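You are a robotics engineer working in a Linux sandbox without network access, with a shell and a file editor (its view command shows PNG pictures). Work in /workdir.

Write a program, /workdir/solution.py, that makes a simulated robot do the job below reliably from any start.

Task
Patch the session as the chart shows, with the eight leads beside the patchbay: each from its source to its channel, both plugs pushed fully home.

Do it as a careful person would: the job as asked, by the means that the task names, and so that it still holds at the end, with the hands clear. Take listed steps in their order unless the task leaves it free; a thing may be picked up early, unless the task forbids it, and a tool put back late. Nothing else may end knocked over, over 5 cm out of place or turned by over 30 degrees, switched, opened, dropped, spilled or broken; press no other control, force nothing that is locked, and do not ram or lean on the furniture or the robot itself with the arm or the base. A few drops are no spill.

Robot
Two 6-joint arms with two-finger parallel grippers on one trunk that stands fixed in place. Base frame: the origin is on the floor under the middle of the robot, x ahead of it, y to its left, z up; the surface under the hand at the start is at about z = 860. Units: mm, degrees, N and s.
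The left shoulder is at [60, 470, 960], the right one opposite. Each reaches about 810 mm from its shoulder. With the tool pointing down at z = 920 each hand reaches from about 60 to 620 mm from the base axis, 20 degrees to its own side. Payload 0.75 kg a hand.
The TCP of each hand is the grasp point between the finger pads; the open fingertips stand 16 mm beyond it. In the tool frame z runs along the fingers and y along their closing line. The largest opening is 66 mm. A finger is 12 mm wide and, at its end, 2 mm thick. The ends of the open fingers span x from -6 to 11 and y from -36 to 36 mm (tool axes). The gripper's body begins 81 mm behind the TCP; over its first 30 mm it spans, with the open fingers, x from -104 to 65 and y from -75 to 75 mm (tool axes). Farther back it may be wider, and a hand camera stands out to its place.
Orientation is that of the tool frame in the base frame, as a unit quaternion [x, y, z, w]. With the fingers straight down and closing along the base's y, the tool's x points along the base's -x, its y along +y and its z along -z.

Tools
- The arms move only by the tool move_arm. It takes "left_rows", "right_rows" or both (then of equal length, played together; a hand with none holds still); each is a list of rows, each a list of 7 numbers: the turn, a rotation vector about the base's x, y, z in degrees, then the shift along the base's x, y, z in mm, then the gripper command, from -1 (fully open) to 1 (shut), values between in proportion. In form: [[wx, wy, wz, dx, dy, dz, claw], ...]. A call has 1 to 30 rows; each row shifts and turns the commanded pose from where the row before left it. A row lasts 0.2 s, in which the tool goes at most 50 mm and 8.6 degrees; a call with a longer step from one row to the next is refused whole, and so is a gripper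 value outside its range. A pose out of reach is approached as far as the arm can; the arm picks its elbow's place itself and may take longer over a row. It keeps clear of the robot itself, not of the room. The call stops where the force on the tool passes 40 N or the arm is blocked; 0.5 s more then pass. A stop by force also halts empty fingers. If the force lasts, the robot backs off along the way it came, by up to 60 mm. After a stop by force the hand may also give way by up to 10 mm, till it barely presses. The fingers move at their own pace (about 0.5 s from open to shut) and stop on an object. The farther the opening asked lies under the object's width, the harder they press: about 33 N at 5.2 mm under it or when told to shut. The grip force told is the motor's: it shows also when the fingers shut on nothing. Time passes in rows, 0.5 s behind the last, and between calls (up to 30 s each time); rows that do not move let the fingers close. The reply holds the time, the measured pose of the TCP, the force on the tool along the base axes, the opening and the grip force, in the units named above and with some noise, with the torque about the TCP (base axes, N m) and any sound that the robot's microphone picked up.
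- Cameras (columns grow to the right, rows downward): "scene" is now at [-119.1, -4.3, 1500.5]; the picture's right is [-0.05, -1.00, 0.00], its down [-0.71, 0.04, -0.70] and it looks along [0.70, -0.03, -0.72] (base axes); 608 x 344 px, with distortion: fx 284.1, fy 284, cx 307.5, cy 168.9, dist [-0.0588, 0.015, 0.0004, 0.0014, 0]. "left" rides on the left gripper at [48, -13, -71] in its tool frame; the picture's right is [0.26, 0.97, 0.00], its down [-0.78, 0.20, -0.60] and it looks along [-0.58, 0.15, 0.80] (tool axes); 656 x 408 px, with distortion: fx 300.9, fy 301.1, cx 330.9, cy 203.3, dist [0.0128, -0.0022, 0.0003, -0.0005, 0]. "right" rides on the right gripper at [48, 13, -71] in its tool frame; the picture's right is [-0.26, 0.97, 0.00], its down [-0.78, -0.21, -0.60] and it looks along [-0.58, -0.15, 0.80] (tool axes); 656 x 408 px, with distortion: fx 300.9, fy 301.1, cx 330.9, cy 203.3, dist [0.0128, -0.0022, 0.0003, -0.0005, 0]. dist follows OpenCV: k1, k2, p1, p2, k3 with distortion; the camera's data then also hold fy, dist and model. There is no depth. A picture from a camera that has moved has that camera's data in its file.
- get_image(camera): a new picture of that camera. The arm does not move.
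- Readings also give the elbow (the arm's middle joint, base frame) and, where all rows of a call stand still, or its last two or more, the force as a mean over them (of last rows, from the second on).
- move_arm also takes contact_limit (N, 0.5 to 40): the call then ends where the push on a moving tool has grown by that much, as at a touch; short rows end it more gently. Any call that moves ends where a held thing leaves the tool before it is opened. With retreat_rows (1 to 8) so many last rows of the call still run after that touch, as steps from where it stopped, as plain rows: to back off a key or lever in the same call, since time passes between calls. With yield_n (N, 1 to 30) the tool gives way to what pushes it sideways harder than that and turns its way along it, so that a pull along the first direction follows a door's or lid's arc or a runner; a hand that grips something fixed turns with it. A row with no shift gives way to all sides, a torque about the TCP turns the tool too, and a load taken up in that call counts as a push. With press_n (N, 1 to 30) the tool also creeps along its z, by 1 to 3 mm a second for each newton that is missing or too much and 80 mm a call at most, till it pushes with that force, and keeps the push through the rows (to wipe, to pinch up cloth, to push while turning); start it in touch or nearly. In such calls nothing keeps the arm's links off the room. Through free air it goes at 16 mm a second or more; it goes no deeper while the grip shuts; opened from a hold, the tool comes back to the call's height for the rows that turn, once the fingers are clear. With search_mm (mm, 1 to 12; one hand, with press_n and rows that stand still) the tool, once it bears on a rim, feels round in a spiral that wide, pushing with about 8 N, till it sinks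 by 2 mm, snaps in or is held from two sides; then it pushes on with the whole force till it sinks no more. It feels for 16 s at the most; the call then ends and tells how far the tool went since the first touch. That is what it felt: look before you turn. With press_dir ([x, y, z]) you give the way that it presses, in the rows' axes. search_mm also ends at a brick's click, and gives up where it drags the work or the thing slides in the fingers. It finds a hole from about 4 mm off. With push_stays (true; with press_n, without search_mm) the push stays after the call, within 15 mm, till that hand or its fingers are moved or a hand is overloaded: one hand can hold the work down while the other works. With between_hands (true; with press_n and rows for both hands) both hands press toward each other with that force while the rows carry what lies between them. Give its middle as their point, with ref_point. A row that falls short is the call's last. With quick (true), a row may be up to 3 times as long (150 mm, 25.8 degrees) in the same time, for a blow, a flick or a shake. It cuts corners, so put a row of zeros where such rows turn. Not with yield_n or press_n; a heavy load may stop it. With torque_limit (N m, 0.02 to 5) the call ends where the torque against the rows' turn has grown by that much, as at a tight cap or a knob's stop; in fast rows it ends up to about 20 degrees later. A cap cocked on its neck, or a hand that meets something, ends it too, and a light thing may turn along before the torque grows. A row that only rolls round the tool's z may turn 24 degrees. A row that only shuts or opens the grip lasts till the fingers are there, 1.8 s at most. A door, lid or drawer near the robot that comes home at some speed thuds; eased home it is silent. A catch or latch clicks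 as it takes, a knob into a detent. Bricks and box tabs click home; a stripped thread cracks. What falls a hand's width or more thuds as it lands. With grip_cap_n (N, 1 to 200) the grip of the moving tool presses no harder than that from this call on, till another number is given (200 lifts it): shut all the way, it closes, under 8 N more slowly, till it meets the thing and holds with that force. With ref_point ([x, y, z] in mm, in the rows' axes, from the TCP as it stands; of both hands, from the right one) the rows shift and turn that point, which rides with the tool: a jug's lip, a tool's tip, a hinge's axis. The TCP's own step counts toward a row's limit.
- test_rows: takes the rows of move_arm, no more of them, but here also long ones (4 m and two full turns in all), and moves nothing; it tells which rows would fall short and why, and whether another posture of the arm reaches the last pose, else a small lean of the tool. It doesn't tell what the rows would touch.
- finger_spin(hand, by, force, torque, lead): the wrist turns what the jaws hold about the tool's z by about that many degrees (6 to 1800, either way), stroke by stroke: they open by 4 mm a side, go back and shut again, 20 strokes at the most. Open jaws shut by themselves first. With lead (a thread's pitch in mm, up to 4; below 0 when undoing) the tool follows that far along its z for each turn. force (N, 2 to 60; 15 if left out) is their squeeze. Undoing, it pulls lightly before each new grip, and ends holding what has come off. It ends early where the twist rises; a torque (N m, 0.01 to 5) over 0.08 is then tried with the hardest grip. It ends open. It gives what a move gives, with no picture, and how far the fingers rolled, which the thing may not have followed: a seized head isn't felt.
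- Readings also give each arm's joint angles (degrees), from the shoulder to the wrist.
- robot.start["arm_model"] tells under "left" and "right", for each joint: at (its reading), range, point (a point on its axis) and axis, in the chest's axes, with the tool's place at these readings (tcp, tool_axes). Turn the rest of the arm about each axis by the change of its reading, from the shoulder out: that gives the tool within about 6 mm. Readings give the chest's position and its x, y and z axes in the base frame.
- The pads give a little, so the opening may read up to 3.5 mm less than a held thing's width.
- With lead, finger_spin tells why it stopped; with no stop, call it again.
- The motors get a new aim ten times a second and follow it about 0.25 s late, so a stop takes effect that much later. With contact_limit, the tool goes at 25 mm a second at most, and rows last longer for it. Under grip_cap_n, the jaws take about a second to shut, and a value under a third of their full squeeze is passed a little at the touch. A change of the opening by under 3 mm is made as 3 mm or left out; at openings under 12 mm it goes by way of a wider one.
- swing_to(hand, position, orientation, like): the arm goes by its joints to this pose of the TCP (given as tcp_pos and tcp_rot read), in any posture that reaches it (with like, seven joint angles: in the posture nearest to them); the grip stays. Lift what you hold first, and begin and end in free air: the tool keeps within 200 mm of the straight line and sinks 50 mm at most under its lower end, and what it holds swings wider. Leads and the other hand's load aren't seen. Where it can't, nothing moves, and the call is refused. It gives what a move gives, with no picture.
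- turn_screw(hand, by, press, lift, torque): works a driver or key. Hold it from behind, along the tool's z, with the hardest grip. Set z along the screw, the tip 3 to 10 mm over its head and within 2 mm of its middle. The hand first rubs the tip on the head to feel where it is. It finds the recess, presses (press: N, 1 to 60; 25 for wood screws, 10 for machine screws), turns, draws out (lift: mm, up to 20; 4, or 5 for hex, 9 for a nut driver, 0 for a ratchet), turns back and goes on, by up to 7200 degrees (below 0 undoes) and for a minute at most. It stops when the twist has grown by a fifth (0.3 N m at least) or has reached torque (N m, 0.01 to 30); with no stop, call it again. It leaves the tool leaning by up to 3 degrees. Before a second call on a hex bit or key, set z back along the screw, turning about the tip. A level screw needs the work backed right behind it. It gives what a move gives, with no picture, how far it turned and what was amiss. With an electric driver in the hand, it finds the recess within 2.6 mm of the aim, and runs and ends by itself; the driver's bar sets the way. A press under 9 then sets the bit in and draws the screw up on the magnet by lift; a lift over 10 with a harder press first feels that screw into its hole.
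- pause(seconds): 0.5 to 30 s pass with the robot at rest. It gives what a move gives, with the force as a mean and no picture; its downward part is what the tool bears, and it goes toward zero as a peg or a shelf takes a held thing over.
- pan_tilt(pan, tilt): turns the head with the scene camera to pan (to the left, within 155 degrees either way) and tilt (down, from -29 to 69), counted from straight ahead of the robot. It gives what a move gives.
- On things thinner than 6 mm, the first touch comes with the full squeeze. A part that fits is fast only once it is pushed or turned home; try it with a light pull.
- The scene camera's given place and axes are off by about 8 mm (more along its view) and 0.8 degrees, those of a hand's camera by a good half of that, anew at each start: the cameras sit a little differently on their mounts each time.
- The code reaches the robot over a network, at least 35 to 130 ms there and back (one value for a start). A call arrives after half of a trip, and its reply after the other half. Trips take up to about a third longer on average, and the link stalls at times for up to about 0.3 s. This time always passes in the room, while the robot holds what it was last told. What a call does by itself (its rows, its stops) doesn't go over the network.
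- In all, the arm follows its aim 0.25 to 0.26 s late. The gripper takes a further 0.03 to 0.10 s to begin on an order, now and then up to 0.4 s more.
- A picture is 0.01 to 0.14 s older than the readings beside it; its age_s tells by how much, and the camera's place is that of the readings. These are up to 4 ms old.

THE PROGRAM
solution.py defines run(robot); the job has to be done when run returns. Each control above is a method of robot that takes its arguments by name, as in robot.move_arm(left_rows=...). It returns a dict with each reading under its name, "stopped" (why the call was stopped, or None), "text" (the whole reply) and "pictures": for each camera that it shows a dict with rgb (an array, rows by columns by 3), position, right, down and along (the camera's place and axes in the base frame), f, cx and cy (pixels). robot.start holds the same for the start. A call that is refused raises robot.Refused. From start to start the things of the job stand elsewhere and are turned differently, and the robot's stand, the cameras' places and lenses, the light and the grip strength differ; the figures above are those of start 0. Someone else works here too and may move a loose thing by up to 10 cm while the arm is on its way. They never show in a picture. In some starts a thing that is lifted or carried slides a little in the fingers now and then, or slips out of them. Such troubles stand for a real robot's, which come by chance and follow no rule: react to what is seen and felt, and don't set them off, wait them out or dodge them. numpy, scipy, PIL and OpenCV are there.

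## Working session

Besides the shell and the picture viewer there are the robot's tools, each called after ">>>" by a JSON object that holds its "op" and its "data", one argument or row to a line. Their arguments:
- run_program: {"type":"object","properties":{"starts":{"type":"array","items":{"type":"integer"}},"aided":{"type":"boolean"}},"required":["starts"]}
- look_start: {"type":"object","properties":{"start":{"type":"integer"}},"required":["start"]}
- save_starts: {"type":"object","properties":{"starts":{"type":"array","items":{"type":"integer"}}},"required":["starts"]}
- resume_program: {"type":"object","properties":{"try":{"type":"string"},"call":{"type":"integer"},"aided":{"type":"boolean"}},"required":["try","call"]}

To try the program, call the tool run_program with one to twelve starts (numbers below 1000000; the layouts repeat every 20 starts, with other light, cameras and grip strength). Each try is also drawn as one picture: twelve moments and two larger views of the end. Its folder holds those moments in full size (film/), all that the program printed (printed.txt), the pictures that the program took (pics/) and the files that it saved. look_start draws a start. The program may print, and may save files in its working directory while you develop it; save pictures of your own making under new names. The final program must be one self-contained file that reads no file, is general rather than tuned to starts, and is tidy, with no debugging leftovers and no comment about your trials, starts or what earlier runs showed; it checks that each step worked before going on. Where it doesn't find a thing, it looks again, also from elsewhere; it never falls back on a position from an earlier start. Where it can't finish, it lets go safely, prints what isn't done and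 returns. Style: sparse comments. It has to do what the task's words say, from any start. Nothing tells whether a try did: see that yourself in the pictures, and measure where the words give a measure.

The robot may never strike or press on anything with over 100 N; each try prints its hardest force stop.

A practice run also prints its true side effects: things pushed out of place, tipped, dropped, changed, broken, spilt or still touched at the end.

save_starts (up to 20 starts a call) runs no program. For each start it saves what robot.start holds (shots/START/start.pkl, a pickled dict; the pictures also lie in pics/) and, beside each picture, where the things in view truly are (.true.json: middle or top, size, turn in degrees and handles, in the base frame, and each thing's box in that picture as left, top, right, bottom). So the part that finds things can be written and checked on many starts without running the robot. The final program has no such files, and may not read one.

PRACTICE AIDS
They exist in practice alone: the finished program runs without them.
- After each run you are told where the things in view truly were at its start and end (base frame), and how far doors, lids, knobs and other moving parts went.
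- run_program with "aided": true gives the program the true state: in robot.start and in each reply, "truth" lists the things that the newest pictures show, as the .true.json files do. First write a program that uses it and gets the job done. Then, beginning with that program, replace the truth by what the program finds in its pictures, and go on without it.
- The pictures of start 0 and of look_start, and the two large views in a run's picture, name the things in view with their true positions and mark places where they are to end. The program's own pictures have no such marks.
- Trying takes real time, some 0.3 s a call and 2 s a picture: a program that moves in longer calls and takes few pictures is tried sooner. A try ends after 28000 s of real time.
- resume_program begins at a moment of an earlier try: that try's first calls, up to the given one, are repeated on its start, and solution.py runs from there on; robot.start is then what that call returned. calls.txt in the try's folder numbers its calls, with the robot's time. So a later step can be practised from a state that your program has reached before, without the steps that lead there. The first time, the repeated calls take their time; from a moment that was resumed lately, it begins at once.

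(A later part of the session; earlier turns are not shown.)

View /workdir/runs/016_start5/film.png

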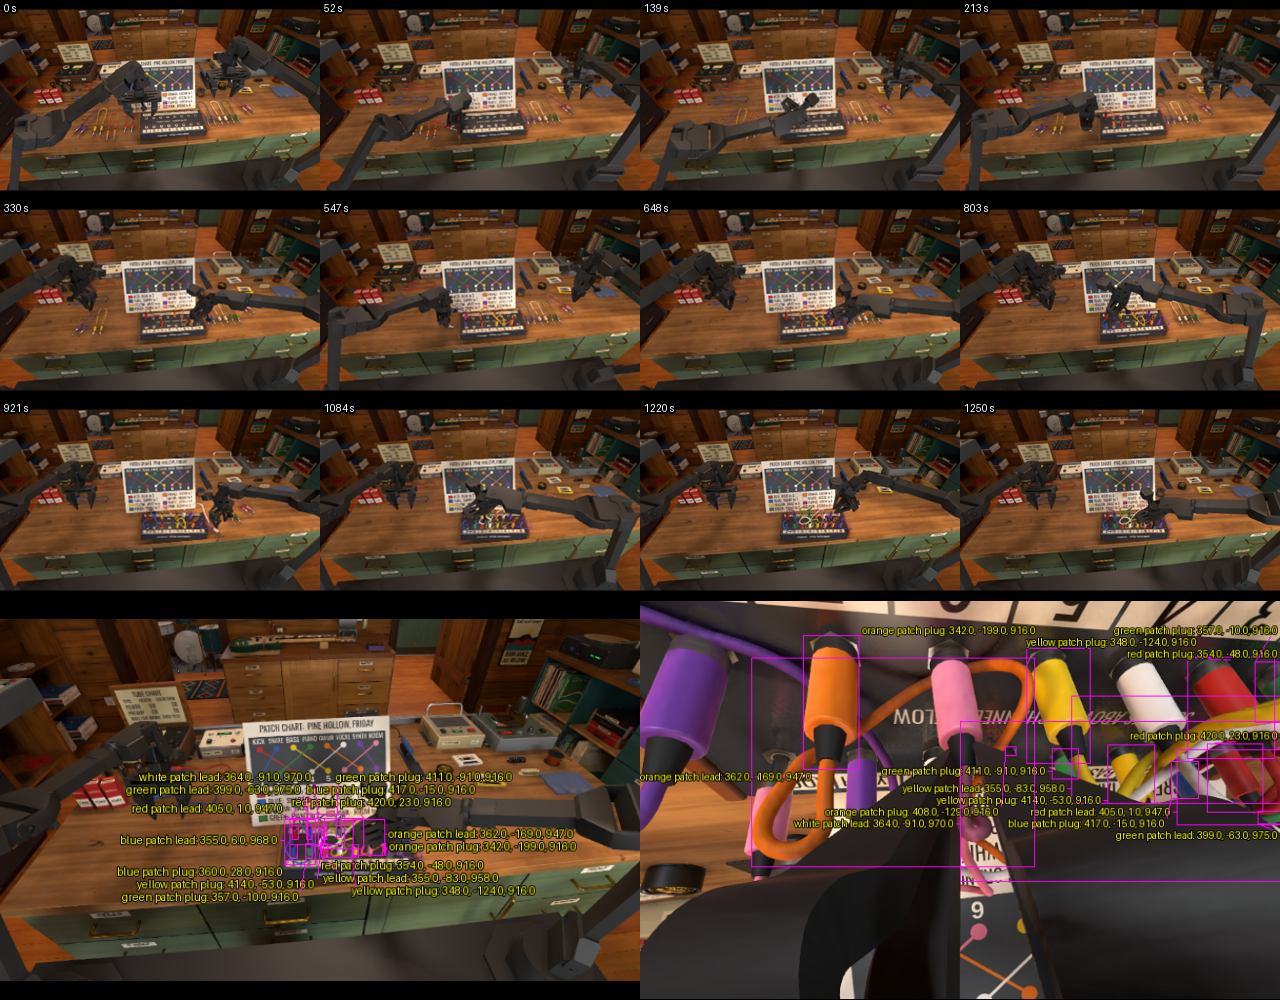

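```bash
cd /workdir; ls; wc -l src/*.py; cat sm.sh lg.sh; ls runs | tail -12
```

```text
bays.pkl
col.pkl
crop.py
d_tail.py
dev.py
e.py
geo.py
kin.py
lg.sh
mg.py
mk.py
mock.py
mont.py
pics
reg.pkl
runs
sh.py
shots
sm.sh
solution.py
src
src_014
src_old
start0
sub.py
t1.py
t10.py
t11.py
t12.py
t13.py
t14.py
t15.py
t16.py
t17.py
t18.py
t19.py
t2.py
t20.py
t21.py
t22.py
t3.py
t4.py
t5.py
t6.py
t7.py
t8.py
t9.py
tr.py
v
xlib.py
   92 src/p0_head.py
  117 src/p1_bay.py
   58 src/p2_kin.py
  225 src/p3_see.py
  227 src/p4_hand.py
  122 src/p5_job.py
  572 src/p6_job.py
 1413 total
#!/bin/bash
# sm.sh run : troubles, snags and finished leads
awk '/TROUBLE|SNAG|order|unsure|real/ {print} /== point/ { if ($5!=c) {print $1,$2,"LEAD",$5; c=$5} last=$0 } END {print last}' runs/$1/log.txt | tr -d "'" | sed 's/  */ /g; s/TROUBLE/!/' | cut -c1-${W:-230} | paste -sd' ' | fold -w 4000
#!/bin/bash
# lg.sh run [from call] [to call] : compact log
awk -v a=${2:-0} -v b=${3:-99999} '{n=substr($1,2)+0; if (n>=a && n<=b) print}' runs/$1/log.txt | grep -v "${X:-look\|refit}" | sed 's/array(//g; s/  */ /g; s/(right hand)//; s/(left hand)//; s/(the readings.*//; s/grip_cap_n/cap/; s/channel/C/g; s/source/S/g' | tr -d "'" | cut -c1-${W:-170}
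014_start0
014_start1
014_start7
014_start8
015_start10
015_start11
015_start2
015_start5
016_start10
016_start13
016_start2
016_start5
```

```bash
cd /workdir; cat src/p0_head.py src/p4_hand.py
```

```text
"""Patches eight leads into a desk patchbay as its chart shows."""
from collections import namedtuple
from contextlib import suppress
from copy import copy
from functools import lru_cache
from itertools import product

import cv2
import numpy as np
from scipy.optimize import least_squares
from scipy.spatial.transform import Rotation

UP = np.array([0.0, 0.0, 1.0])


def unit(v):
    return np.asarray(v, float) / np.linalg.norm(v, axis=-1, keepdims=True)


def turn(vector):
    return Rotation.from_rotvec(vector).as_matrix()


def turn_of(matrix):
    return Rotation.from_matrix(matrix).as_rotvec()


def about_z(degrees):
    return turn(UP * np.radians(degrees))


def heading(v):
    return float(np.degrees(np.arctan2(v[1], v[0])))


def wrap(degrees):
    return (degrees + 180.0) % 360.0 - 180.0


class View:
    """A picture, freed of distortion, with the place and axes of its camera in some frame."""

    def __init__(self, picture, white=(0.0, 0.0)):
        self.picture = picture  #DEV
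        self.lens = np.array([[picture["f"], 0, picture["cx"]], [0, picture.get("fy", picture["f"]), picture["cy"]], [0, 0, 1]])
        self.size = picture["rgb"].shape[1::-1]
        maps = cv2.initUndistortRectifyMap(self.lens, np.array(picture.get("dist", np.zeros(5)), float), None,
                                           self.lens, self.size, cv2.CV_32FC1)
        self.rgb = cv2.remap(picture["rgb"], *maps, cv2.INTER_CUBIC, borderMode=cv2.BORDER_REPLICATE)
        self.logs = np.log(cv2.GaussianBlur(self.rgb.astype(np.float32), (0, 0), 0.6) + 8)
        self.chroma = self.logs[..., [0, 2]] - self.logs[..., [1]] - np.float32(white)
        self.place = np.array(picture["position"], float)
        self.axes = Rotation.from_matrix(np.array([picture["right"], picture["down"], picture["along"]], float).T).as_matrix()

    def at(self, place, axes):
        view = copy(self)
        view.place, view.axes = place, axes
        return view

    def within(self, origin, axes):
        return self.at(axes.T @ (self.place - origin), axes.T @ self.axes)

    def project(self, points):
        rays = (np.asarray(points, float) - self.place) @ (self.axes @ self.lens.T)
        return rays[..., :2] / np.maximum(rays[..., 2:], 1.0)

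    def ray(self, pixel):
        return unit(self.axes @ np.linalg.solve(self.lens, [*pixel, 1.0]))

    def shows(self, pixels, margin=1):
        return np.all((pixels >= margin) & (pixels <= np.array(self.size) - 1 - margin), -1)

    def sample(self, image, points):
        """Values of the image at a 2-D array of points; zero where they are out of view."""
        return cv2.remap(image, self.project(points).astype(np.float32), None, cv2.INTER_LINEAR)


def grid(origin, first, second, half_first, half_second, step):
    a = np.arange(-round(half_first / step), round(half_first / step) + 1) * step
    b = np.arange(-round(half_second / step), round(half_second / step) + 1) * step
    return np.asarray(origin, float) + a[:, None, None] * np.asarray(first) + b[None, :, None] * np.asarray(second)


def peak(score):
    """Row and column of the highest value, to a fraction of a cell."""
    i, j = np.unravel_index(np.argmax(score), score.shape)
    place = [float(i), float(j)]
    for axis, (line, k) in enumerate(((score[:, j], i), (score[i], j))):
        if 0 < k < len(line) - 1:
            place[axis] += 0.5 * (line[k - 1] - line[k + 1]) / min(line[k - 1] - 2 * line[k] + line[k + 1], -1e-6)
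    return np.array(place), float(score[i, j])



SLACK = np.radians([0.29, 0.6, 0.4, 0.12, 0.1, 0.2])
COMPLIANCE = np.radians([0.4, 0.28, 0.217, 1.0, 0.53, 1.8])
FLEX = np.radians(0.35)
OPEN, NECK = 66.0, np.array([0.0, 0.0, -70.0])


class Trouble(Exception):
    """A step did not work and has to be taken again."""


def tool_axes(axis, closing, angle):
    """Axes of a tool that holds a plug at `angle` degrees to its fingers, the tip on the camera's side."""
    cos, sin, normal = np.cos(np.radians(angle)), np.sin(np.radians(angle)), np.cross(axis, closing)
    return np.array([axis * sin - normal * cos, closing, axis * cos + normal * sin]).T


def upright(bearing, lean=0.0):
    """Axes of a tool that points down, its camera toward `bearing`, leaning away from the camera by `lean`."""
    return tool_axes(-UP, about_z(bearing) @ -EY, lean)


class Hand:
    """One arm, moved in the patchbay's frame. A Kalman filter keeps track of what its readings are off by."""

    def __init__(self, robot, name):
        start = robot.start
        self.robot, self.name, self.side = robot, name, 1 if name == "left" else -1
        self.chain = Chain(start["arm_model"][name], np.array(start["chest position"]), start["chest axes"])
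        self.slack, self.claw = np.zeros(6), -1.0
        self.held, self.heard = None, ""
        self.read(start)
        self.mount = View(start["pictures"][name]).within(*self.chain.forward(self.joints)[:2])
        self.mount_shift, self.white, self.aim = np.zeros(3), np.array([0.09, -0.1]), self.joints
        self.expect_bay([380.0, 0.0, 910.0], 0.0)

    def expect_bay(self, origin, yaw):
        """State: the patchbay's origin and heading, then the lasting and the passing offsets of the joints."""
        self.state = np.r_[origin, np.radians([yaw, 0, 1.0, -1.3, 0, 0, 0]), np.zeros(6)]
        self.doubt = np.diag(np.r_[10, 10, 4, np.radians([1.5, 1.5, 1.0, 1.2, 2.5, 2.5, 2.5]), np.full(6, FLEX)] ** 2)

    def read(self, reply):
        place, axes = reply[self.name + "_tcp_pos"], Rotation.from_quat(reply[self.name + "_tcp_rot"]).as_matrix()
        self.joints = self.chain.solve(place, axes, np.radians(reply[self.name + "_joint angles"])[JOINTS])[0]
        self.gap, self.force = reply[self.name + "_finger_gap"], np.array(reply[self.name + "_contact_force"])

    def frame(self):
        return self.state[:3], turn(UP * self.state[3]), self.state[4:10] + self.state[10:]

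    def pose(self, joints=None):
        origin, frame, offsets = self.frame()
        place, axes, _ = self.chain.forward((self.joints if joints is None else joints) + offsets)
        return frame.T @ (place - origin), frame.T @ axes

    def joints_for(self, place, axes, seed=None):
        """Joint angles that bring the tool to a pose, or None where it is out of reach."""
        origin, frame, offsets = self.frame()
        joints = self.chain.reach(origin + frame @ place, frame @ axes, None if seed is None else seed + offsets)
        return None if joints is None else joints - offsets

    def shoulder(self):
        origin, frame, _ = self.frame()
        return frame.T @ (self.chain.points[1] - origin)

    def inward(self, place):
        """Bearing from a place to the shoulder."""
        return heading(self.shoulder() - place)

    def within_reach(self, place, axes):
        """The pose, with the tool raised away from the shoulder as far as is needed to reach it."""
        hinge = unit(np.cross(UP, self.shoulder() - place))
        for angle in np.radians(np.arange(0, 100, 4)):
            if self.joints_for(place, turn(hinge * angle) @ axes) is not None:
                return place, turn(hinge * angle) @ axes
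        raise Trouble("a place is out of reach")

    def path(self, poses, pace):
        """Joint angles row by row: straight lines between the poses, turning as the joints would."""
        path = [self.joints]
        for place, axes in poses:
            first, last = path[-1], self.joints_for(place, axes)
            if last is None:
                raise Trouble("a place is out of reach")
            begin = self.pose(first)[0]
            turns = [self.pose(first + (last - first) * share)[1] for share in np.linspace(0, 1, 7)]
            swing = 6 * max(np.degrees(np.linalg.norm(turn_of(b @ a.T))) for a, b in zip(turns, turns[1:]))
            count = int(max(np.linalg.norm(place - begin) / pace, swing / 7.5)) + 1
            for share in np.arange(1, count + 1) / count:
                blend = first + (last - first) * share
                straight = self.joints_for(begin + (place - begin) * share, self.pose(blend)[1], blend)
                path.append(blend if straight is None else straight)
        return path

    def go(self, *poses, gap=None, pace=40.0, push=0.0, touching=False, **options):
        """Moves through the poses. Each joint is aimed ahead by its friction and by its share of a downward push."""
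        path, rows = self.path(poses, pace), []
        note("path", self, path)  #DEV
        self.claw = self.claw if gap is None else 1 - 2 * gap / OPEN
        place, axes, _ = self.chain.forward(self.aim if touching else self.joints + self.slack)
        for before, joints in zip(path, path[1:]):
            self.slack = np.clip(self.slack + 15 * (joints - before), -SLACK, SLACK)
            self.aim = joints + self.slack - COMPLIANCE * self.chain.forward(joints)[2][2] * push / 1000
            next_place, next_axes, _ = self.chain.forward(self.aim)
            row = np.r_[np.degrees(turn_of(next_axes @ axes.T)), next_place - place]
            parts = int(max(np.linalg.norm(row[:3]) / 8.55, np.linalg.norm(row[3:]) / 49.5)) + 1
            rows += [row / parts] * parts
            place, axes = next_place, next_axes
        for first in range(0, len(rows), 30):
            reply = self.play(rows[first:first + 30], **options)
            if reply["stopped"]:
                raise Trouble("the arm was stopped")

    def settle(self, place, axes, matter=(1, 1, 1)):
        """A last short move, repeated where the joints' friction leaves the tool off along the axes that matter."""
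        for _ in range(3):
            self.go((place, axes), pace=14)
            if np.linalg.norm((self.pose()[0] - place) * matter) < 2.5 or self.force[2] > 12:
                return

    def withdraw(self):
        """Backs the open fingers out from among the cords. A loop that tugs at a finger's neck is tipped off sideways."""
        place, axes = self.pose()
        way = -axes[:, 2] if axes[2, 2] < -0.7 else UP
        low = place + way * max((72 - place[2]) / way[2], 10)
        for roll in (0, 45, -45, 60, -60):
            rolled = axes @ turn(EX * np.radians(roll))
            begin = low + (axes - rolled) @ NECK
            with suppress(Trouble):
                if roll:
                    self.go((low, axes), (begin, rolled), pace=30)
                self.go(self.within_reach(begin + way * 10 * bool(roll), rolled), pace=20)
                self.go(self.within_reach(begin + way * 60, rolled), pace=10, contact_limit=7)
                return
            note("log", "SNAG", roll)  #DEV

    def rise(self, height):
        """Backs out along the fingers and goes up to a height, unless the tool is there already."""
        if not self.held and floor_at(self.pose()[0]) == 0 and self.pose()[0][2] < 100:
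            self.withdraw()
        place, axes = self.pose()
        if place[2] < height - 10:
            back = place + (UP if self.held else -axes[:, 2]) * min(25, height - place[2])
            self.go(self.within_reach(back, axes), self.within_reach(np.r_[back[:2], height], axes))

    def over_cords(self, place, axes):
        """Poses on the way to another that keep the empty hand above the cords on the panel."""
        here, here_axes = self.pose()
        over = [abs(end[1]) < BAY_HALF[1] + 15 for end in (here, place)]
        if not any(over) and here[1] * place[1] > 0 or np.linalg.norm((here - place)[:2]) < 30:
            return []
        return [self.within_reach(np.r_[end[:2], 150], turned) for end, turned, needed in
                ((here, here_axes, over[0] or not over[1]), (place, axes, over[1] or not over[0])) if needed and end[2] < 135]

    def over_panel(self, place, axes):
        """Poses on the way to another that keep a held plug above those in the panel, if the way leads across it."""
        here, here_axes = self.pose()
        if not floor_at(np.linspace(here, place, 12)).max() == 0:
            return []
        return [self.within_reach(np.r_[end[:2], 115], turned) for end, turned in ((here, here_axes), (place, axes))]

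    def play(self, rows, **options):
        rows = [[*map(float, row), self.claw] for row in rows]
        try:
            reply = self.robot.move_arm(**{self.name + "_rows": rows}, **options)
        except self.robot.Refused as refusal:
            raise Trouble("a move was refused") from refusal
        self.take_in(reply)
        if reply["stopped"]:
            self.slack, self.aim = np.zeros(6), self.joints
        return reply

    def take_in(self, reply):
        before = self.joints
        self.read(reply)
        self.heard += str(reply.get("heard") or "")
        keep = np.exp(-0.03 - np.linalg.norm(self.joints - before) / 0.7)
        decay = np.r_[np.ones(10), np.full(6, keep)]
        self.state = self.state * decay
        self.doubt = self.doubt * np.outer(decay, decay) + np.diag((1 - decay ** 2) * FLEX ** 2)

    def grip(self, gap, **options):
        self.claw = 1 - 2 * gap / OPEN
        return self.play([np.zeros(6)], **options)

    def holds(self):
        return 9.5 < self.gap < 15.5

    def tip(self):
        place, axes = self.pose()
        return place + axes @ tip_of(self.held)

    def camera(self, view):
        place, axes = self.pose()
        return view.at(place + axes @ (self.mount.place + self.mount_shift), axes @ self.mount.axes)

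    def snap(self):
        reply = self.robot.get_image(camera=self.name)
        self.heard += str(reply.get("heard") or "")
        view = View(reply["pictures"][self.name], self.white)
        axes = view.axes @ self.mount.axes.T
        self.joints = self.chain.solve(view.place - axes @ self.mount.place, axes, self.joints)[0]
        return self.camera(view)

    def look(self, anew=False):
        """A new view in the patchbay's frame, corrected by the panel where it shows. The patchbay may have been jogged."""
        view = self.snap()
        _, frame, offsets = self.frame()
        jacobian = self.chain.forward(self.joints + offsets)[2]
        shifts, turns = frame.T @ jacobian[:3], frame.T @ jacobian[3:]
        by_joint = np.vstack([shifts + np.cross(turns.T, view.place - self.pose()[0]).T, turns])
        by_state = np.c_[np.vstack([-frame.T, np.zeros((3, 3))]), -np.r_[np.cross(UP, view.place), UP], by_joint, by_joint]
        state, prior, self.marks = self.state, self.doubt, 0
        for jog, needed in ((0.02, 3), (1.0, 10)):
            loosened = prior + np.diag(np.r_[6, 6, 0, 0.025, np.zeros(12)] * jog) ** 2
            doubt = by_state @ loosened @ by_state.T + np.diag([0.01] * 3 + [1e-6] * 3)
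            reach = float(np.clip(round(3 * np.sqrt(np.diag(doubt) @ [1, 1, 0, 2e4, 2e4, 0])), 5, 16))
            fit = register_anew(view, doubt) if anew else register(view, doubt, np.zeros(6), reach)
            if fit and fit[2] >= max(needed, 1.5 * self.marks + 2):
                nudge, left, self.marks, missed = fit
                gain = loosened @ by_state.T @ np.linalg.inv(doubt)
                self.state, self.doubt = state + gain @ nudge, loosened - gain @ (doubt - left) @ gain.T
                note("log", "   look jogged", fit[2:]) if jog == 1 else None  #DEV
                if self.marks > 0.4 * missed:
                    break
        note("look", self, view, self.camera(view), reach, self.marks and (0, 0, self.marks, missed))  #DEV
        return self.camera(view)
```

```bash
cd /workdir; cat src/p1_bay.py src/p2_kin.py src/p3_see.py
```

```text
# The patchbay, in its own frame: origin amid the jacks on the panel, x to the back, y to the left.
PITCH, ROW, BAY_HALF, BAY_HEIGHT = 38.0, 30.0, np.array([70.0, 175.0]), 50.0
LABEL_ROWS, LABEL_HALF, NUT_TOP = ((45.85, 63.15), (-64.55, -44.75)), 18.0, 0.3
EX, EY = np.array([1.0, 0.0, 0.0]), np.array([0.0, 1.0, 0.0])


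def jack(row, number):
    return np.array([ROW if row == "source" else -ROW, (4.5 - number) * PITCH, NUT_TOP])


def panel_drawing(points, soft):
    """Brightness of the panel at these points, with edges blurred over `soft` mm."""
    x, y = points[..., 0], points[..., 1]

    def inside(depth):
        return np.clip(0.5 + depth / soft, 0, 1)

    across = (y + 4 * PITCH) % PITCH - PITCH / 2
    in_row = inside(4 * PITCH - np.abs(y))
    label = sum(inside(x - low) * inside(high - x) for low, high in LABEL_ROWS) * inside(LABEL_HALF - np.abs(across))
    along = np.abs(x) - ROW
    hexagon = np.maximum(np.abs(across), 0.5 * np.abs(across) + 0.866 * np.abs(along))
    nut = inside(7.0 - hexagon) * inside(np.hypot(along, across) - 3.8)
    return ((label + 0.6 * nut) * in_row).astype(np.float32)


def panel_marks():
    """Points of the panel that can be matched, each with the half size of its patch."""
    marks = [(jack(row, n), 9.5, 9.5) for row in ("source", "channel") for n in range(1, 9)]
    for low, high in LABEL_ROWS:
        for k in range(-4, 5):
            marks += [(np.array([x, k * PITCH, 0.0]), 4.0, 5.0) for x in (low, high)]
    return marks


def find_bay(view, middle=(380.0, 0.0, 910.0), yaws=range(-20, 21, 2), reach=(231, 375)):
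    """Origin and heading of the patchbay in a distant view, with the quality of the match."""
    step, best = 3.0, (None, 0.0, -1.0)
    drawing = panel_drawing(grid([0, 0, 0], EX, EY, 69, 165, step), 6.0)
    for yaw in yaws:
        axes = about_z(yaw)
        points = grid(middle, axes[:, 0], axes[:, 1], 69 + reach[0], 165 + reach[1], step)
        score = cv2.matchTemplate(view.sample(view.rgb.min(2).astype(np.float32), points), drawing, cv2.TM_CCOEFF_NORMED)
        place, quality = peak(score)
        if quality > best[2]:
            offset = (place - (np.array(score.shape) - 1) / 2) * step
            best = (middle + axes[:, :2] @ offset, float(yaw), quality)
    return best


def match_marks(view, grey, reach, step):
    """Correlation map of each mark that the view shows, over shifts of up to `reach` mm."""
    maps = []
    for point, half_x, half_y in panel_marks():
        sight = point - view.place
        distance = np.linalg.norm(sight)
        corners = point + np.array([[a * half_x, b * half_y, 0] for a in (-1, 1) for b in (-1, 1)])
        if not view.shows(view.project(corners)).all() or -sight[2] < 0.25 * distance:
            continue
        soft = max(2 * step, 2.0 * distance / view.lens[0, 0])
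        patch = panel_drawing(grid(point, EX, EY, half_x, half_y, step), soft)
        cells = (np.array(patch.shape) - 1) // 2 + round(reach / step)
        image = view.sample(grey, grid(point, EX, EY, cells[0] * step, cells[1] * step, step))
        contrast = cv2.matchTemplate(image, patch - patch.mean(), cv2.TM_CCORR) / (patch.var() * patch.size)
        maps.append((point, cv2.matchTemplate(image, patch, cv2.TM_CCOEFF_NORMED) * np.clip(contrast / 25, 0, 1)))
    return maps


def nudged(view, nudge):
    return view.at(view.place + nudge[:3], turn(nudge[3:]) @ view.axes)


def register(view, doubt, nudge, reach):
    """Fits the nudge that puts the panel's marks on a view. Returns it, its covariance, marks found and missed."""
    grey, weight = view.rgb.astype(np.float32).mean(2), np.linalg.cholesky(np.linalg.inv(doubt)).T
    maps = match_marks(nudged(view, nudge), grey, reach, 1.0)
    if len(maps) < 3:
        return None
    votes = sum(cv2.dilate(np.clip(score, 0, 1) ** 3, np.ones((3, 3))) for _, score in maps)
    nudge = nudge - np.r_[peak(cv2.GaussianBlur(votes, (0, 0), 1.5))[0] - round(reach), 0, 0, 0, 0]
    for span, step in ((min(reach, 7.0), 0.5), (3.0, 0.5), (1.5, 0.25)):
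        moved, points, pixels = nudged(view, nudge), [], []
        maps = match_marks(moved, grey, span, step)
        for point, score in maps:
            place, quality = peak(score)
            offset = place * step - span
            if quality > 0.68 and np.abs(offset).max() < span - step:
                points.append(point)
                pixels.append(moved.project(point + np.r_[offset, 0]))
        if len(points) < 3:
            return None

        def errors(x):
            miss = (nudged(view, x).project(points) - pixels) / 0.8
            size = np.linalg.norm(miss, axis=1, keepdims=True) + 1e-9
            return np.r_[(miss * np.sqrt(4 * np.log1p(size ** 2 / 4)) / size).ravel(), weight @ x]

        fit = least_squares(errors, nudge, x_scale=np.sqrt(np.diag(doubt)), max_nfev=30)
        nudge = fit.x
    found = int((np.linalg.norm(nudged(view, nudge).project(points) - pixels, axis=1) < 2.0).sum())
    if found < 3 or np.sum((weight @ nudge) ** 2) > 16 + 2 * found:
        return None
    return nudge, np.linalg.inv(fit.jac.T @ fit.jac), found, len(maps) - found


def register_anew(view, doubt):
    """Like register, where the view may be off by more than one jack."""
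    def best(fits):
        return max(filter(None, fits), key=lambda fit: fit[2] - 0.5 * fit[3], default=None)

    fit = None
    for nudge in [np.zeros(6), *np.random.default_rng(0).multivariate_normal(np.zeros(6), 1.5 * doubt, 80)]:
        fit = best([fit, register(view, doubt, nudge, 16.0)])
        if fit and fit[2] >= 25:
            return best(register(view, doubt, fit[0] + np.r_[EY * PITCH * k, 0, 0, 0], 7.0) for k in (0, -1, 1))
    return None


JOINTS = [0, 1, 3, 4, 5, 6]


class Chain:
    """Kinematics of one arm, in the base frame."""

    def __init__(self, model, chest, chest_axes):
        frame = np.array(chest_axes, float).T
        self.zero = np.radians(np.array(model["at"])[JOINTS])
        self.limits = np.radians(np.array(model["range"])[JOINTS])
        self.points = np.array(model["point"])[JOINTS] @ frame.T + chest
        self.axes = [unit(frame @ axis) for axis in np.array(model["axis"])[JOINTS]]
        self.tcp = frame @ model["tcp"] + chest
        self.tool = Rotation.from_matrix(frame @ np.array(model["tool_axes"]).T).as_matrix()
        shoulder, elbow, _, wrist = self.points[1:5]
        self.wrist = self.tool.T @ (wrist - self.tcp)
        self.span = np.linalg.norm(elbow - shoulder) + np.linalg.norm(wrist - elbow) - 8

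    def forward(self, joints):
        """Place and axes of the tool, and the Jacobian."""
        spin, shift, points, axes = np.eye(3), np.zeros(3), [], []
        for point, axis, angle in zip(self.points, self.axes, joints - self.zero):
            points.append(spin @ point + shift)
            axes.append(spin @ axis)
            step = cv2.Rodrigues(axis * angle)[0]
            shift = shift + spin @ (point - step @ point)
            spin = spin @ step
        place = spin @ self.tcp + shift
        return place, spin @ self.tool, np.vstack([np.cross(axes, place - np.array(points)).T, np.array(axes).T])

    def solve(self, place, axes, joints):
        """Joint angles for a pose, found from the given ones on, and how far they fall short in mm."""
        scale = np.array([1, 1, 1, 200, 200, 200])
        for _ in range(40):
            now, now_axes, jacobian = self.forward(joints)
            miss = np.r_[place - now, turn_of(axes @ now_axes.T)] * scale
            if np.linalg.norm(miss) < 0.01:
                break
            jacobian = jacobian * scale[:, None]
            step = np.linalg.solve(jacobian.T @ jacobian + 25 * np.eye(6), jacobian.T @ miss)
            joints = joints + step * min(1, 0.4 / np.abs(step).max())
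        return joints, float(np.linalg.norm(miss))

    def reach(self, place, axes, seed=None):
        """Joint angles for a pose, well within their ranges and with the wrist bent down, or None."""
        arm = place + axes @ self.wrist - self.points[1]
        if np.linalg.norm(arm) > self.span:
            return None
        if seed is None:
            waist = self.axes[0][2] * np.radians(heading(arm))
            seed = np.array([waist, 0.2, 1.3, 0.0, 1.3, 0.0])
            seed[5] = turn_of(axes @ self.forward(seed)[1].T) @ self.forward(seed)[2][3:, 5]
        joints, miss = self.solve(place, axes, seed)
        joints = np.radians(wrap(np.degrees(joints)))
        inside = np.all(np.abs(joints - self.limits.mean(1)) < np.diff(self.limits).ravel() / 2 - 0.07)
        return joints if miss < 0.5 and inside and abs(joints[3]) < 2.3 else None


def mount_shift(views, gap):
    """How far the camera truly sits from its given place, from views of the open fingers in the tool's frame."""
    view, pixels = views[0], []
    image = np.log(np.max([v.rgb.max(2) for v in views], 0).astype(np.float32) + 20)
    corners = np.array([[11.0, -gap / 2, 16.0], [11.0, gap / 2, 16.0]])
    cells = np.stack(np.meshgrid(np.arange(-18, 19), np.arange(-18, 19)), -1)
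    for corner, side in zip(corners, (-1, 1)):
        at, *rays = view.project(corner + np.array([[0, 0, 0], [-11, 0, 0], [19, side * 16, -61]]))
        wedge = np.ones(cells.shape[:2], np.float32)
        for edge, other in (rays, rays[::-1]):
            normal = unit([at[1] - edge[1], edge[0] - at[0]])
            wedge *= np.clip(0.5 + cells @ normal * np.sign(normal @ (other - at)) / 2, 0, 1)
        u, v = np.round(at).astype(int)
        place, match = peak(cv2.matchTemplate(image[v - 78:v + 79, u - 78:u + 79], -wedge, cv2.TM_CCOEFF_NORMED))
        if match < 0.75:
            return None
        pixels.append(np.array([u, v]) + place[::-1] - 60)
    fit = least_squares(lambda shift: (view.project(corners - shift) - pixels).ravel(), np.zeros(3))
    return fit.x if np.linalg.norm(fit.fun) < 6 and np.linalg.norm(fit.x) < 25 else None


def white_of(view):
    """The colour cast of a camera, from the brightest of the nearly grey pixels."""
    grey = np.abs(view.chroma).max(2) < 0.35
    light = view.logs.mean(2)
    return np.median(view.chroma[grey & (light >= np.percentile(light[grey], 90))], 0)


# Log ratios red/green and blue/green of each lead's colour, less those of white.
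TINTS = {"red": (1.0, -0.12), "orange": (0.59, -0.88), "yellow": (0.16, -1.15), "green": (-0.62, -0.47),
         "blue": (-0.35, 0.58), "purple": (0.41, 0.7), "pink": (0.52, 0.16), "white": (0.0, 0.0)}
# A plug, measured from the middle of its coloured body toward its tip.
TIP, COLLAR, BODY, BOOT = 50.0, 20.3, 14.0, -24.0
SHAFT_RADIUS, RADIUS, BOOT_RADII = 3.0, 7.0, (4.3, 2.8)
Plug = namedtuple("Plug", "middle axis quality", defaults=[1.0])


def tip_of(plug):
    return plug.middle + plug.axis * TIP


def likeness(view, colour):
    """How much each pixel looks like this lead, from 0 to 1."""
    tint = np.float32(TINTS[colour])
    if colour == "white":
        return np.exp(-(view.chroma ** 2).sum(2) / 0.06) * np.clip((view.logs.mean(2) - 4.0) / 0.7, 0, 1)
    strength = np.clip(view.chroma @ tint / (tint @ tint), 0.85, 1.2 if colour == "pink" else 1.8)
    miss = ((view.chroma - strength[..., None] * tint) ** 2).sum(2)
    return np.exp(-miss / (0.075 * strength ** 2)) * np.clip((view.logs.max(2) - 3.0) / 0.5, 0, 1)


def edge_field(view, blur):
    """Per pixel, a vector of twice the angle of the gradient; its length is 1 on the crest of a clear edge."""
    image = cv2.GaussianBlur(np.dstack([view.logs.mean(2), view.chroma]), (0, 0), blur)
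    dx, dy = (cv2.Scharr(image, -1, *order, scale=(blur + 0.8) / 13) for order in ((1, 0), (0, 1)))
    field = np.dstack([(dx * dx - dy * dy).sum(2), (2 * dx * dy).sum(2)])
    crest = cv2.dilate(np.linalg.norm(field, axis=2), np.ones((2 * round(blur) + 3,) * 2))
    return field / (crest + 0.15 ** 2)[..., None]


def plug_outline(from_behind, held):
    """Spots on a plug's edges (along it, across the sight, toward the eye), the way they run, and their weights."""
    def sides(weight, count, first, last):
        return [((along, k * radius, 0), (last[0] - first[0], k * (last[1] - first[1]), 0), weight / count / 2)
                for along, radius in np.linspace(first, last, count) for k in (-1, 1)]

    def arc(weight, along, radius, angles, near=1):
        return [((along, k * radius * np.sin(a), near * radius * np.cos(a)), (0, k * np.cos(a), -near * np.sin(a)),
                 weight / len(angles) / 2) for a in angles for k in (-1, 1)]

    near = 1 if from_behind else -1
    edges = sides(2.0, 7, (COLLAR + 7, SHAFT_RADIUS), (TIP - 3, SHAFT_RADIUS))
    edges += sides(0.6, 2, (BODY + 2, RADIUS), (COLLAR - 1.5, RADIUS))
    edges += sides(0.8 if held else 2.5, 6, (3 - BODY, RADIUS), (BODY - 2, RADIUS))
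    edges += sides(0.8, 3, (BOOT + 1, BOOT_RADII[1] + 0.15), (BOOT + 6, BOOT_RADII[1] + 0.9))
    edges += arc(0.8, TIP + 0.2, 0.8, (0.3,), near) + arc(0.8, COLLAR, RADIUS, (0.65, 0.95), near)
    edges += arc(1.5, BODY, RADIUS, (0.15, 0.5, 0.85)) + arc(0.8, -BODY, RADIUS, (0.75, 1.05), -near)
    edges += arc(1.0, -BODY, BOOT_RADII[0] if from_behind else RADIUS, (0.1, 0.35))
    edges += arc(0.5, BOOT, BOOT_RADII[1], (0.3,))
    spots, ways, weights = (np.float32(part) for part in zip(*edges))
    return np.vstack([spots, spots + 0.5 * unit(ways)]).astype(np.float32), weights / weights.sum()


class PlugMatcher:
    """Scores poses of a plug of one colour against a view. A pose is the middle followed by the axis."""

    def __init__(self, view, colour, held=False):
        self.view, self.colour, self.held = view, colour, held
        self.like, self.light = likeness(view, colour), view.logs.max(2)
        self.fields = {blur: edge_field(view, blur) for blur in (2.0, 0.7)}
        self.outlines = np.array([plug_outline(behind, held)[0] for behind in (False, True)])
        self.weights = plug_outline(True, held)[1]

    def pixels(self, poses, spots):
        sight, axis = poses[:, :3] - self.view.place, unit(poses[:, 3:])
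        side, camera = unit(np.cross(axis, sight)), self.view.axes @ self.view.lens.T
        frames = np.stack([axis, side, np.cross(axis, side)], 1) @ camera
        rays = np.float32(spots) @ np.float32(frames) + np.float32(sight @ camera)[:, None]
        return rays[..., :2] / np.maximum(rays[..., 2:], 1)

    def mean(self, image, poses, alongs, acrosses, radius):
        spots = [(s, a, np.sqrt(max(radius ** 2 - a * a, 0))) for s in alongs for a in acrosses]
        return cv2.remap(image, self.pixels(poses, spots), None, cv2.INTER_LINEAR).mean(1)

    def areas(self, poses):
        """How well the coloured body and the black boot fit, up to 1."""
        length = np.linspace(-11, 11, 5)
        body = self.mean(self.like, poses, length, (-4.5, 0, 4.5), RADIUS)
        around = self.mean(self.like, poses, length, (-9.5, 9.5), 0) + 0.4 * self.mean(self.like, poses, (-20,), (0,), 3.3)
        if self.colour != "white":
            around += 0.4 * self.mean(self.like, poses, (17.5, 30), (-2, 2), 5)
        darker = (self.mean(self.light, poses, (-8, 8, 17), (-3, 3), RADIUS)
                  - self.mean(self.light, poses, (-19, -22), (0,), 3.3))
        return body * (0.6 + 0.4 * np.clip(darker / 0.7, -1, 1)) - 0.5 * around

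    def edges(self, poses, blur=0.7):
        """How well the edges fit, up to 1."""
        behind = np.sum((poses[:, :3] - self.view.place) * poses[:, 3:], 1) > 0
        spots, ahead = np.split(self.pixels(poses, self.outlines[behind.astype(int)]), 2, 1)
        u, v = np.moveaxis(ahead - spots, 2, 0)
        field = cv2.remap(self.fields[blur], np.ascontiguousarray(spots), None, cv2.INTER_LINEAR)
        return (field[..., 0] * (v * v - u * u) - field[..., 1] * 2 * u * v) / (u * u + v * v + 1e-6) @ self.weights

    def fit(self, poses, cost):
        """The best plug found by differential evolution from these poses on; `cost` rates a pose's unlikeliness."""
        random = np.random.default_rng(0)
        scores = self.areas(poses) - cost(poses)
        poses = poses[np.argsort(-scores)[:200]]
        for blur, rounds in ((2.0, 14), (0.7, 22)):
            def rate(poses):
                return self.edges(poses, blur) + 0.5 * self.areas(poses) - cost(poses)

            scores = rate(poses)
            for _ in range(rounds):
                best = poses[np.argsort(-scores)[random.integers(0, 25, len(poses))]]
                first, second = poses[random.integers(0, len(poses), (2, len(poses)))]
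                step = random.uniform(0.1, 0.7, (len(poses), 1))
                trials = poses + random.uniform(0, 1.2, step.shape) * (best - poses) + step * (first - second)
                trials += random.normal(0, blur, poses.shape) * [0.08, 0.08, 0.08, 0.003, 0.003, 0.003]
                trials[:, 3:] = unit(trials[:, 3:])
                rated = rate(trials)
                poses, scores = np.where((rated > scores)[:, None], trials, poses), np.maximum(rated, scores)
        best = poses[[np.argmax(scores)]]
        shaft = 0 if self.colour == "white" else self.mean(self.like, best, (28, 34, 40, 46), (-1, 1), SHAFT_RADIUS)
        quality = self.edges(best) * np.clip(self.areas(best) / 0.4, 0, 1) * np.clip(1.2 - shaft, 0, 1)
        return Plug(best[0, :3], best[0, 3:], float(quality[0]))


def floor_at(points):
    return np.where(np.all(np.abs(np.asarray(points)[..., :2]) <= BAY_HALF, -1), 0.0, -BAY_HEIGHT)


def height_over_floor(poses):
    """How far the lowest point of each plug is above the desk or the panel."""
    level = np.sqrt(np.clip(1 - poses[:, 5] ** 2, 0, 1))
    points = [(poses[:, :3] + along * poses[:, 3:], radius) for along, radius in
              ((TIP - 1, SHAFT_RADIUS), (COLLAR, RADIUS), (-BODY, RADIUS))]
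    return np.min([point[:, 2] - radius * level - floor_at(point) for point, radius in points], 0)


def settled(plug, ray):
    """The plug slid along the line of sight onto the desk or the panel, if it is that close to lying there."""
    axis = unit(plug.axis * [1, 1, 0]) if abs(plug.axis[2]) < 0.08 else plug.axis
    height = height_over_floor(np.r_[plug.middle, axis][None])[0]
    if not -10 < height < 3 or ray[2] > -0.4:
        return plug
    return Plug(plug.middle - ray * height / ray[2], axis, plug.quality)


def loose_plugs(view, colour, around, within):
    """The plugs of a colour that a view shows within some distance of a point, best first."""
    def cost(poses):
        height = height_over_floor(poses)
        return 0.02 * np.clip(-2 - height, 0, 50) + 0.006 * np.clip(np.abs(height), 0, 12) + 0.3 * np.clip(poses[:, 5] - 0.05, 0, 0.4)

    matcher, random, plugs = PlugMatcher(view, colour), np.random.default_rng(0), []
    solid = cv2.GaussianBlur(cv2.erode(matcher.like, np.ones((7, 7))), (0, 0), 4)
    spots = np.argwhere((solid == cv2.dilate(solid, np.ones((15, 15)))) & (solid > 0.1))
    for row, column in sorted(spots, key=lambda spot: -solid[tuple(spot)])[:30]:
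        ray = view.ray((column, row))
        points = view.place + np.arange(55, 500, 2.0)[:, None] * ray
        above = np.logical_and.accumulate(points[:, 2] > floor_at(points) + 1)
        points = points[above & (points[:, 2] < 90) & (np.linalg.norm((points - around)[:, :2], axis=1) < within)]
        if not len(points) or any(np.linalg.norm(np.cross(plug.middle - view.place, ray)) < 13 for plug in plugs):
            continue
        middles = points[-1 - (len(points) * random.random(3000) ** 3).astype(int)] + random.normal(0, 3, (3000, 3))
        axes = unit(random.normal(0, 1, (3000, 3)) * [1, 1, 0.5])
        poses = np.c_[middles, axes]
        if np.max(matcher.areas(poses) - cost(poses)) > 0.3:
            plug = matcher.fit(poses, cost)
            if plug.quality > 0.3 and all(np.linalg.norm(plug.middle - other.middle) > 10 for other in plugs):
                plugs.append(settled(plug, ray))
    return sorted(plugs, key=lambda plug: -plug.quality)


def standing_plug(view, colour, socket):
    """The plug that stands in a jack, at any depth."""
    def cost(poses):
        foot = poses[:, :3] + poses[:, 3:] * poses[:, 2:3] - socket
        return (0.02 * (np.sum(foot[:, :2] ** 2, 1) / 1.0 ** 2 + np.sum(poses[:, 3:5] ** 2, 1) / 0.05 ** 2)
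                + 0.1 * np.clip(COLLAR - 2 - poses[:, 2], 0, None))

    random = np.random.default_rng(0)
    axes = unit(random.normal(0, 0.04, (1500, 3)) - UP)
    middles = socket - axes * random.uniform(COLLAR - 2, TIP, (1500, 1)) + random.normal(0, 1, (1500, 3))
    return PlugMatcher(view, colour).fit(np.c_[middles, axes], cost)


def hand_angle(plug):
    return float(np.degrees(np.arctan2(plug.axis[0], plug.axis[2])))


def held_plug(view, colour, expected, slide, swing):
    """The plug between the fingers, from a view in the tool's frame. It is expected within `slide` mm and `swing` degrees."""
    def cost(poses):
        moved = np.linalg.norm(poses[:, :3] - expected.middle, axis=1) / slide
        turned = np.degrees(np.linalg.norm(poses[:, 3:] - expected.axis, axis=1)) / swing
        return 0.02 * ((poses[:, 1] / 0.7) ** 2 + (poses[:, 4] / 0.03) ** 2) + 0.04 * np.log1p(moved ** 2 + turned ** 2)

    random = np.random.default_rng(0)
    angles = np.radians(hand_angle(expected) + random.normal(0, 2 * swing + 5, 4000))
    middles = expected.middle * [1, 0, 1] + random.normal(0, 1, (4000, 3)) * [slide + 3, 0.4, slide + 3]
    return PlugMatcher(view, colour, held=True).fit(np.c_[middles, np.sin(angles), 0 * angles, np.cos(angles)], cost)
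```

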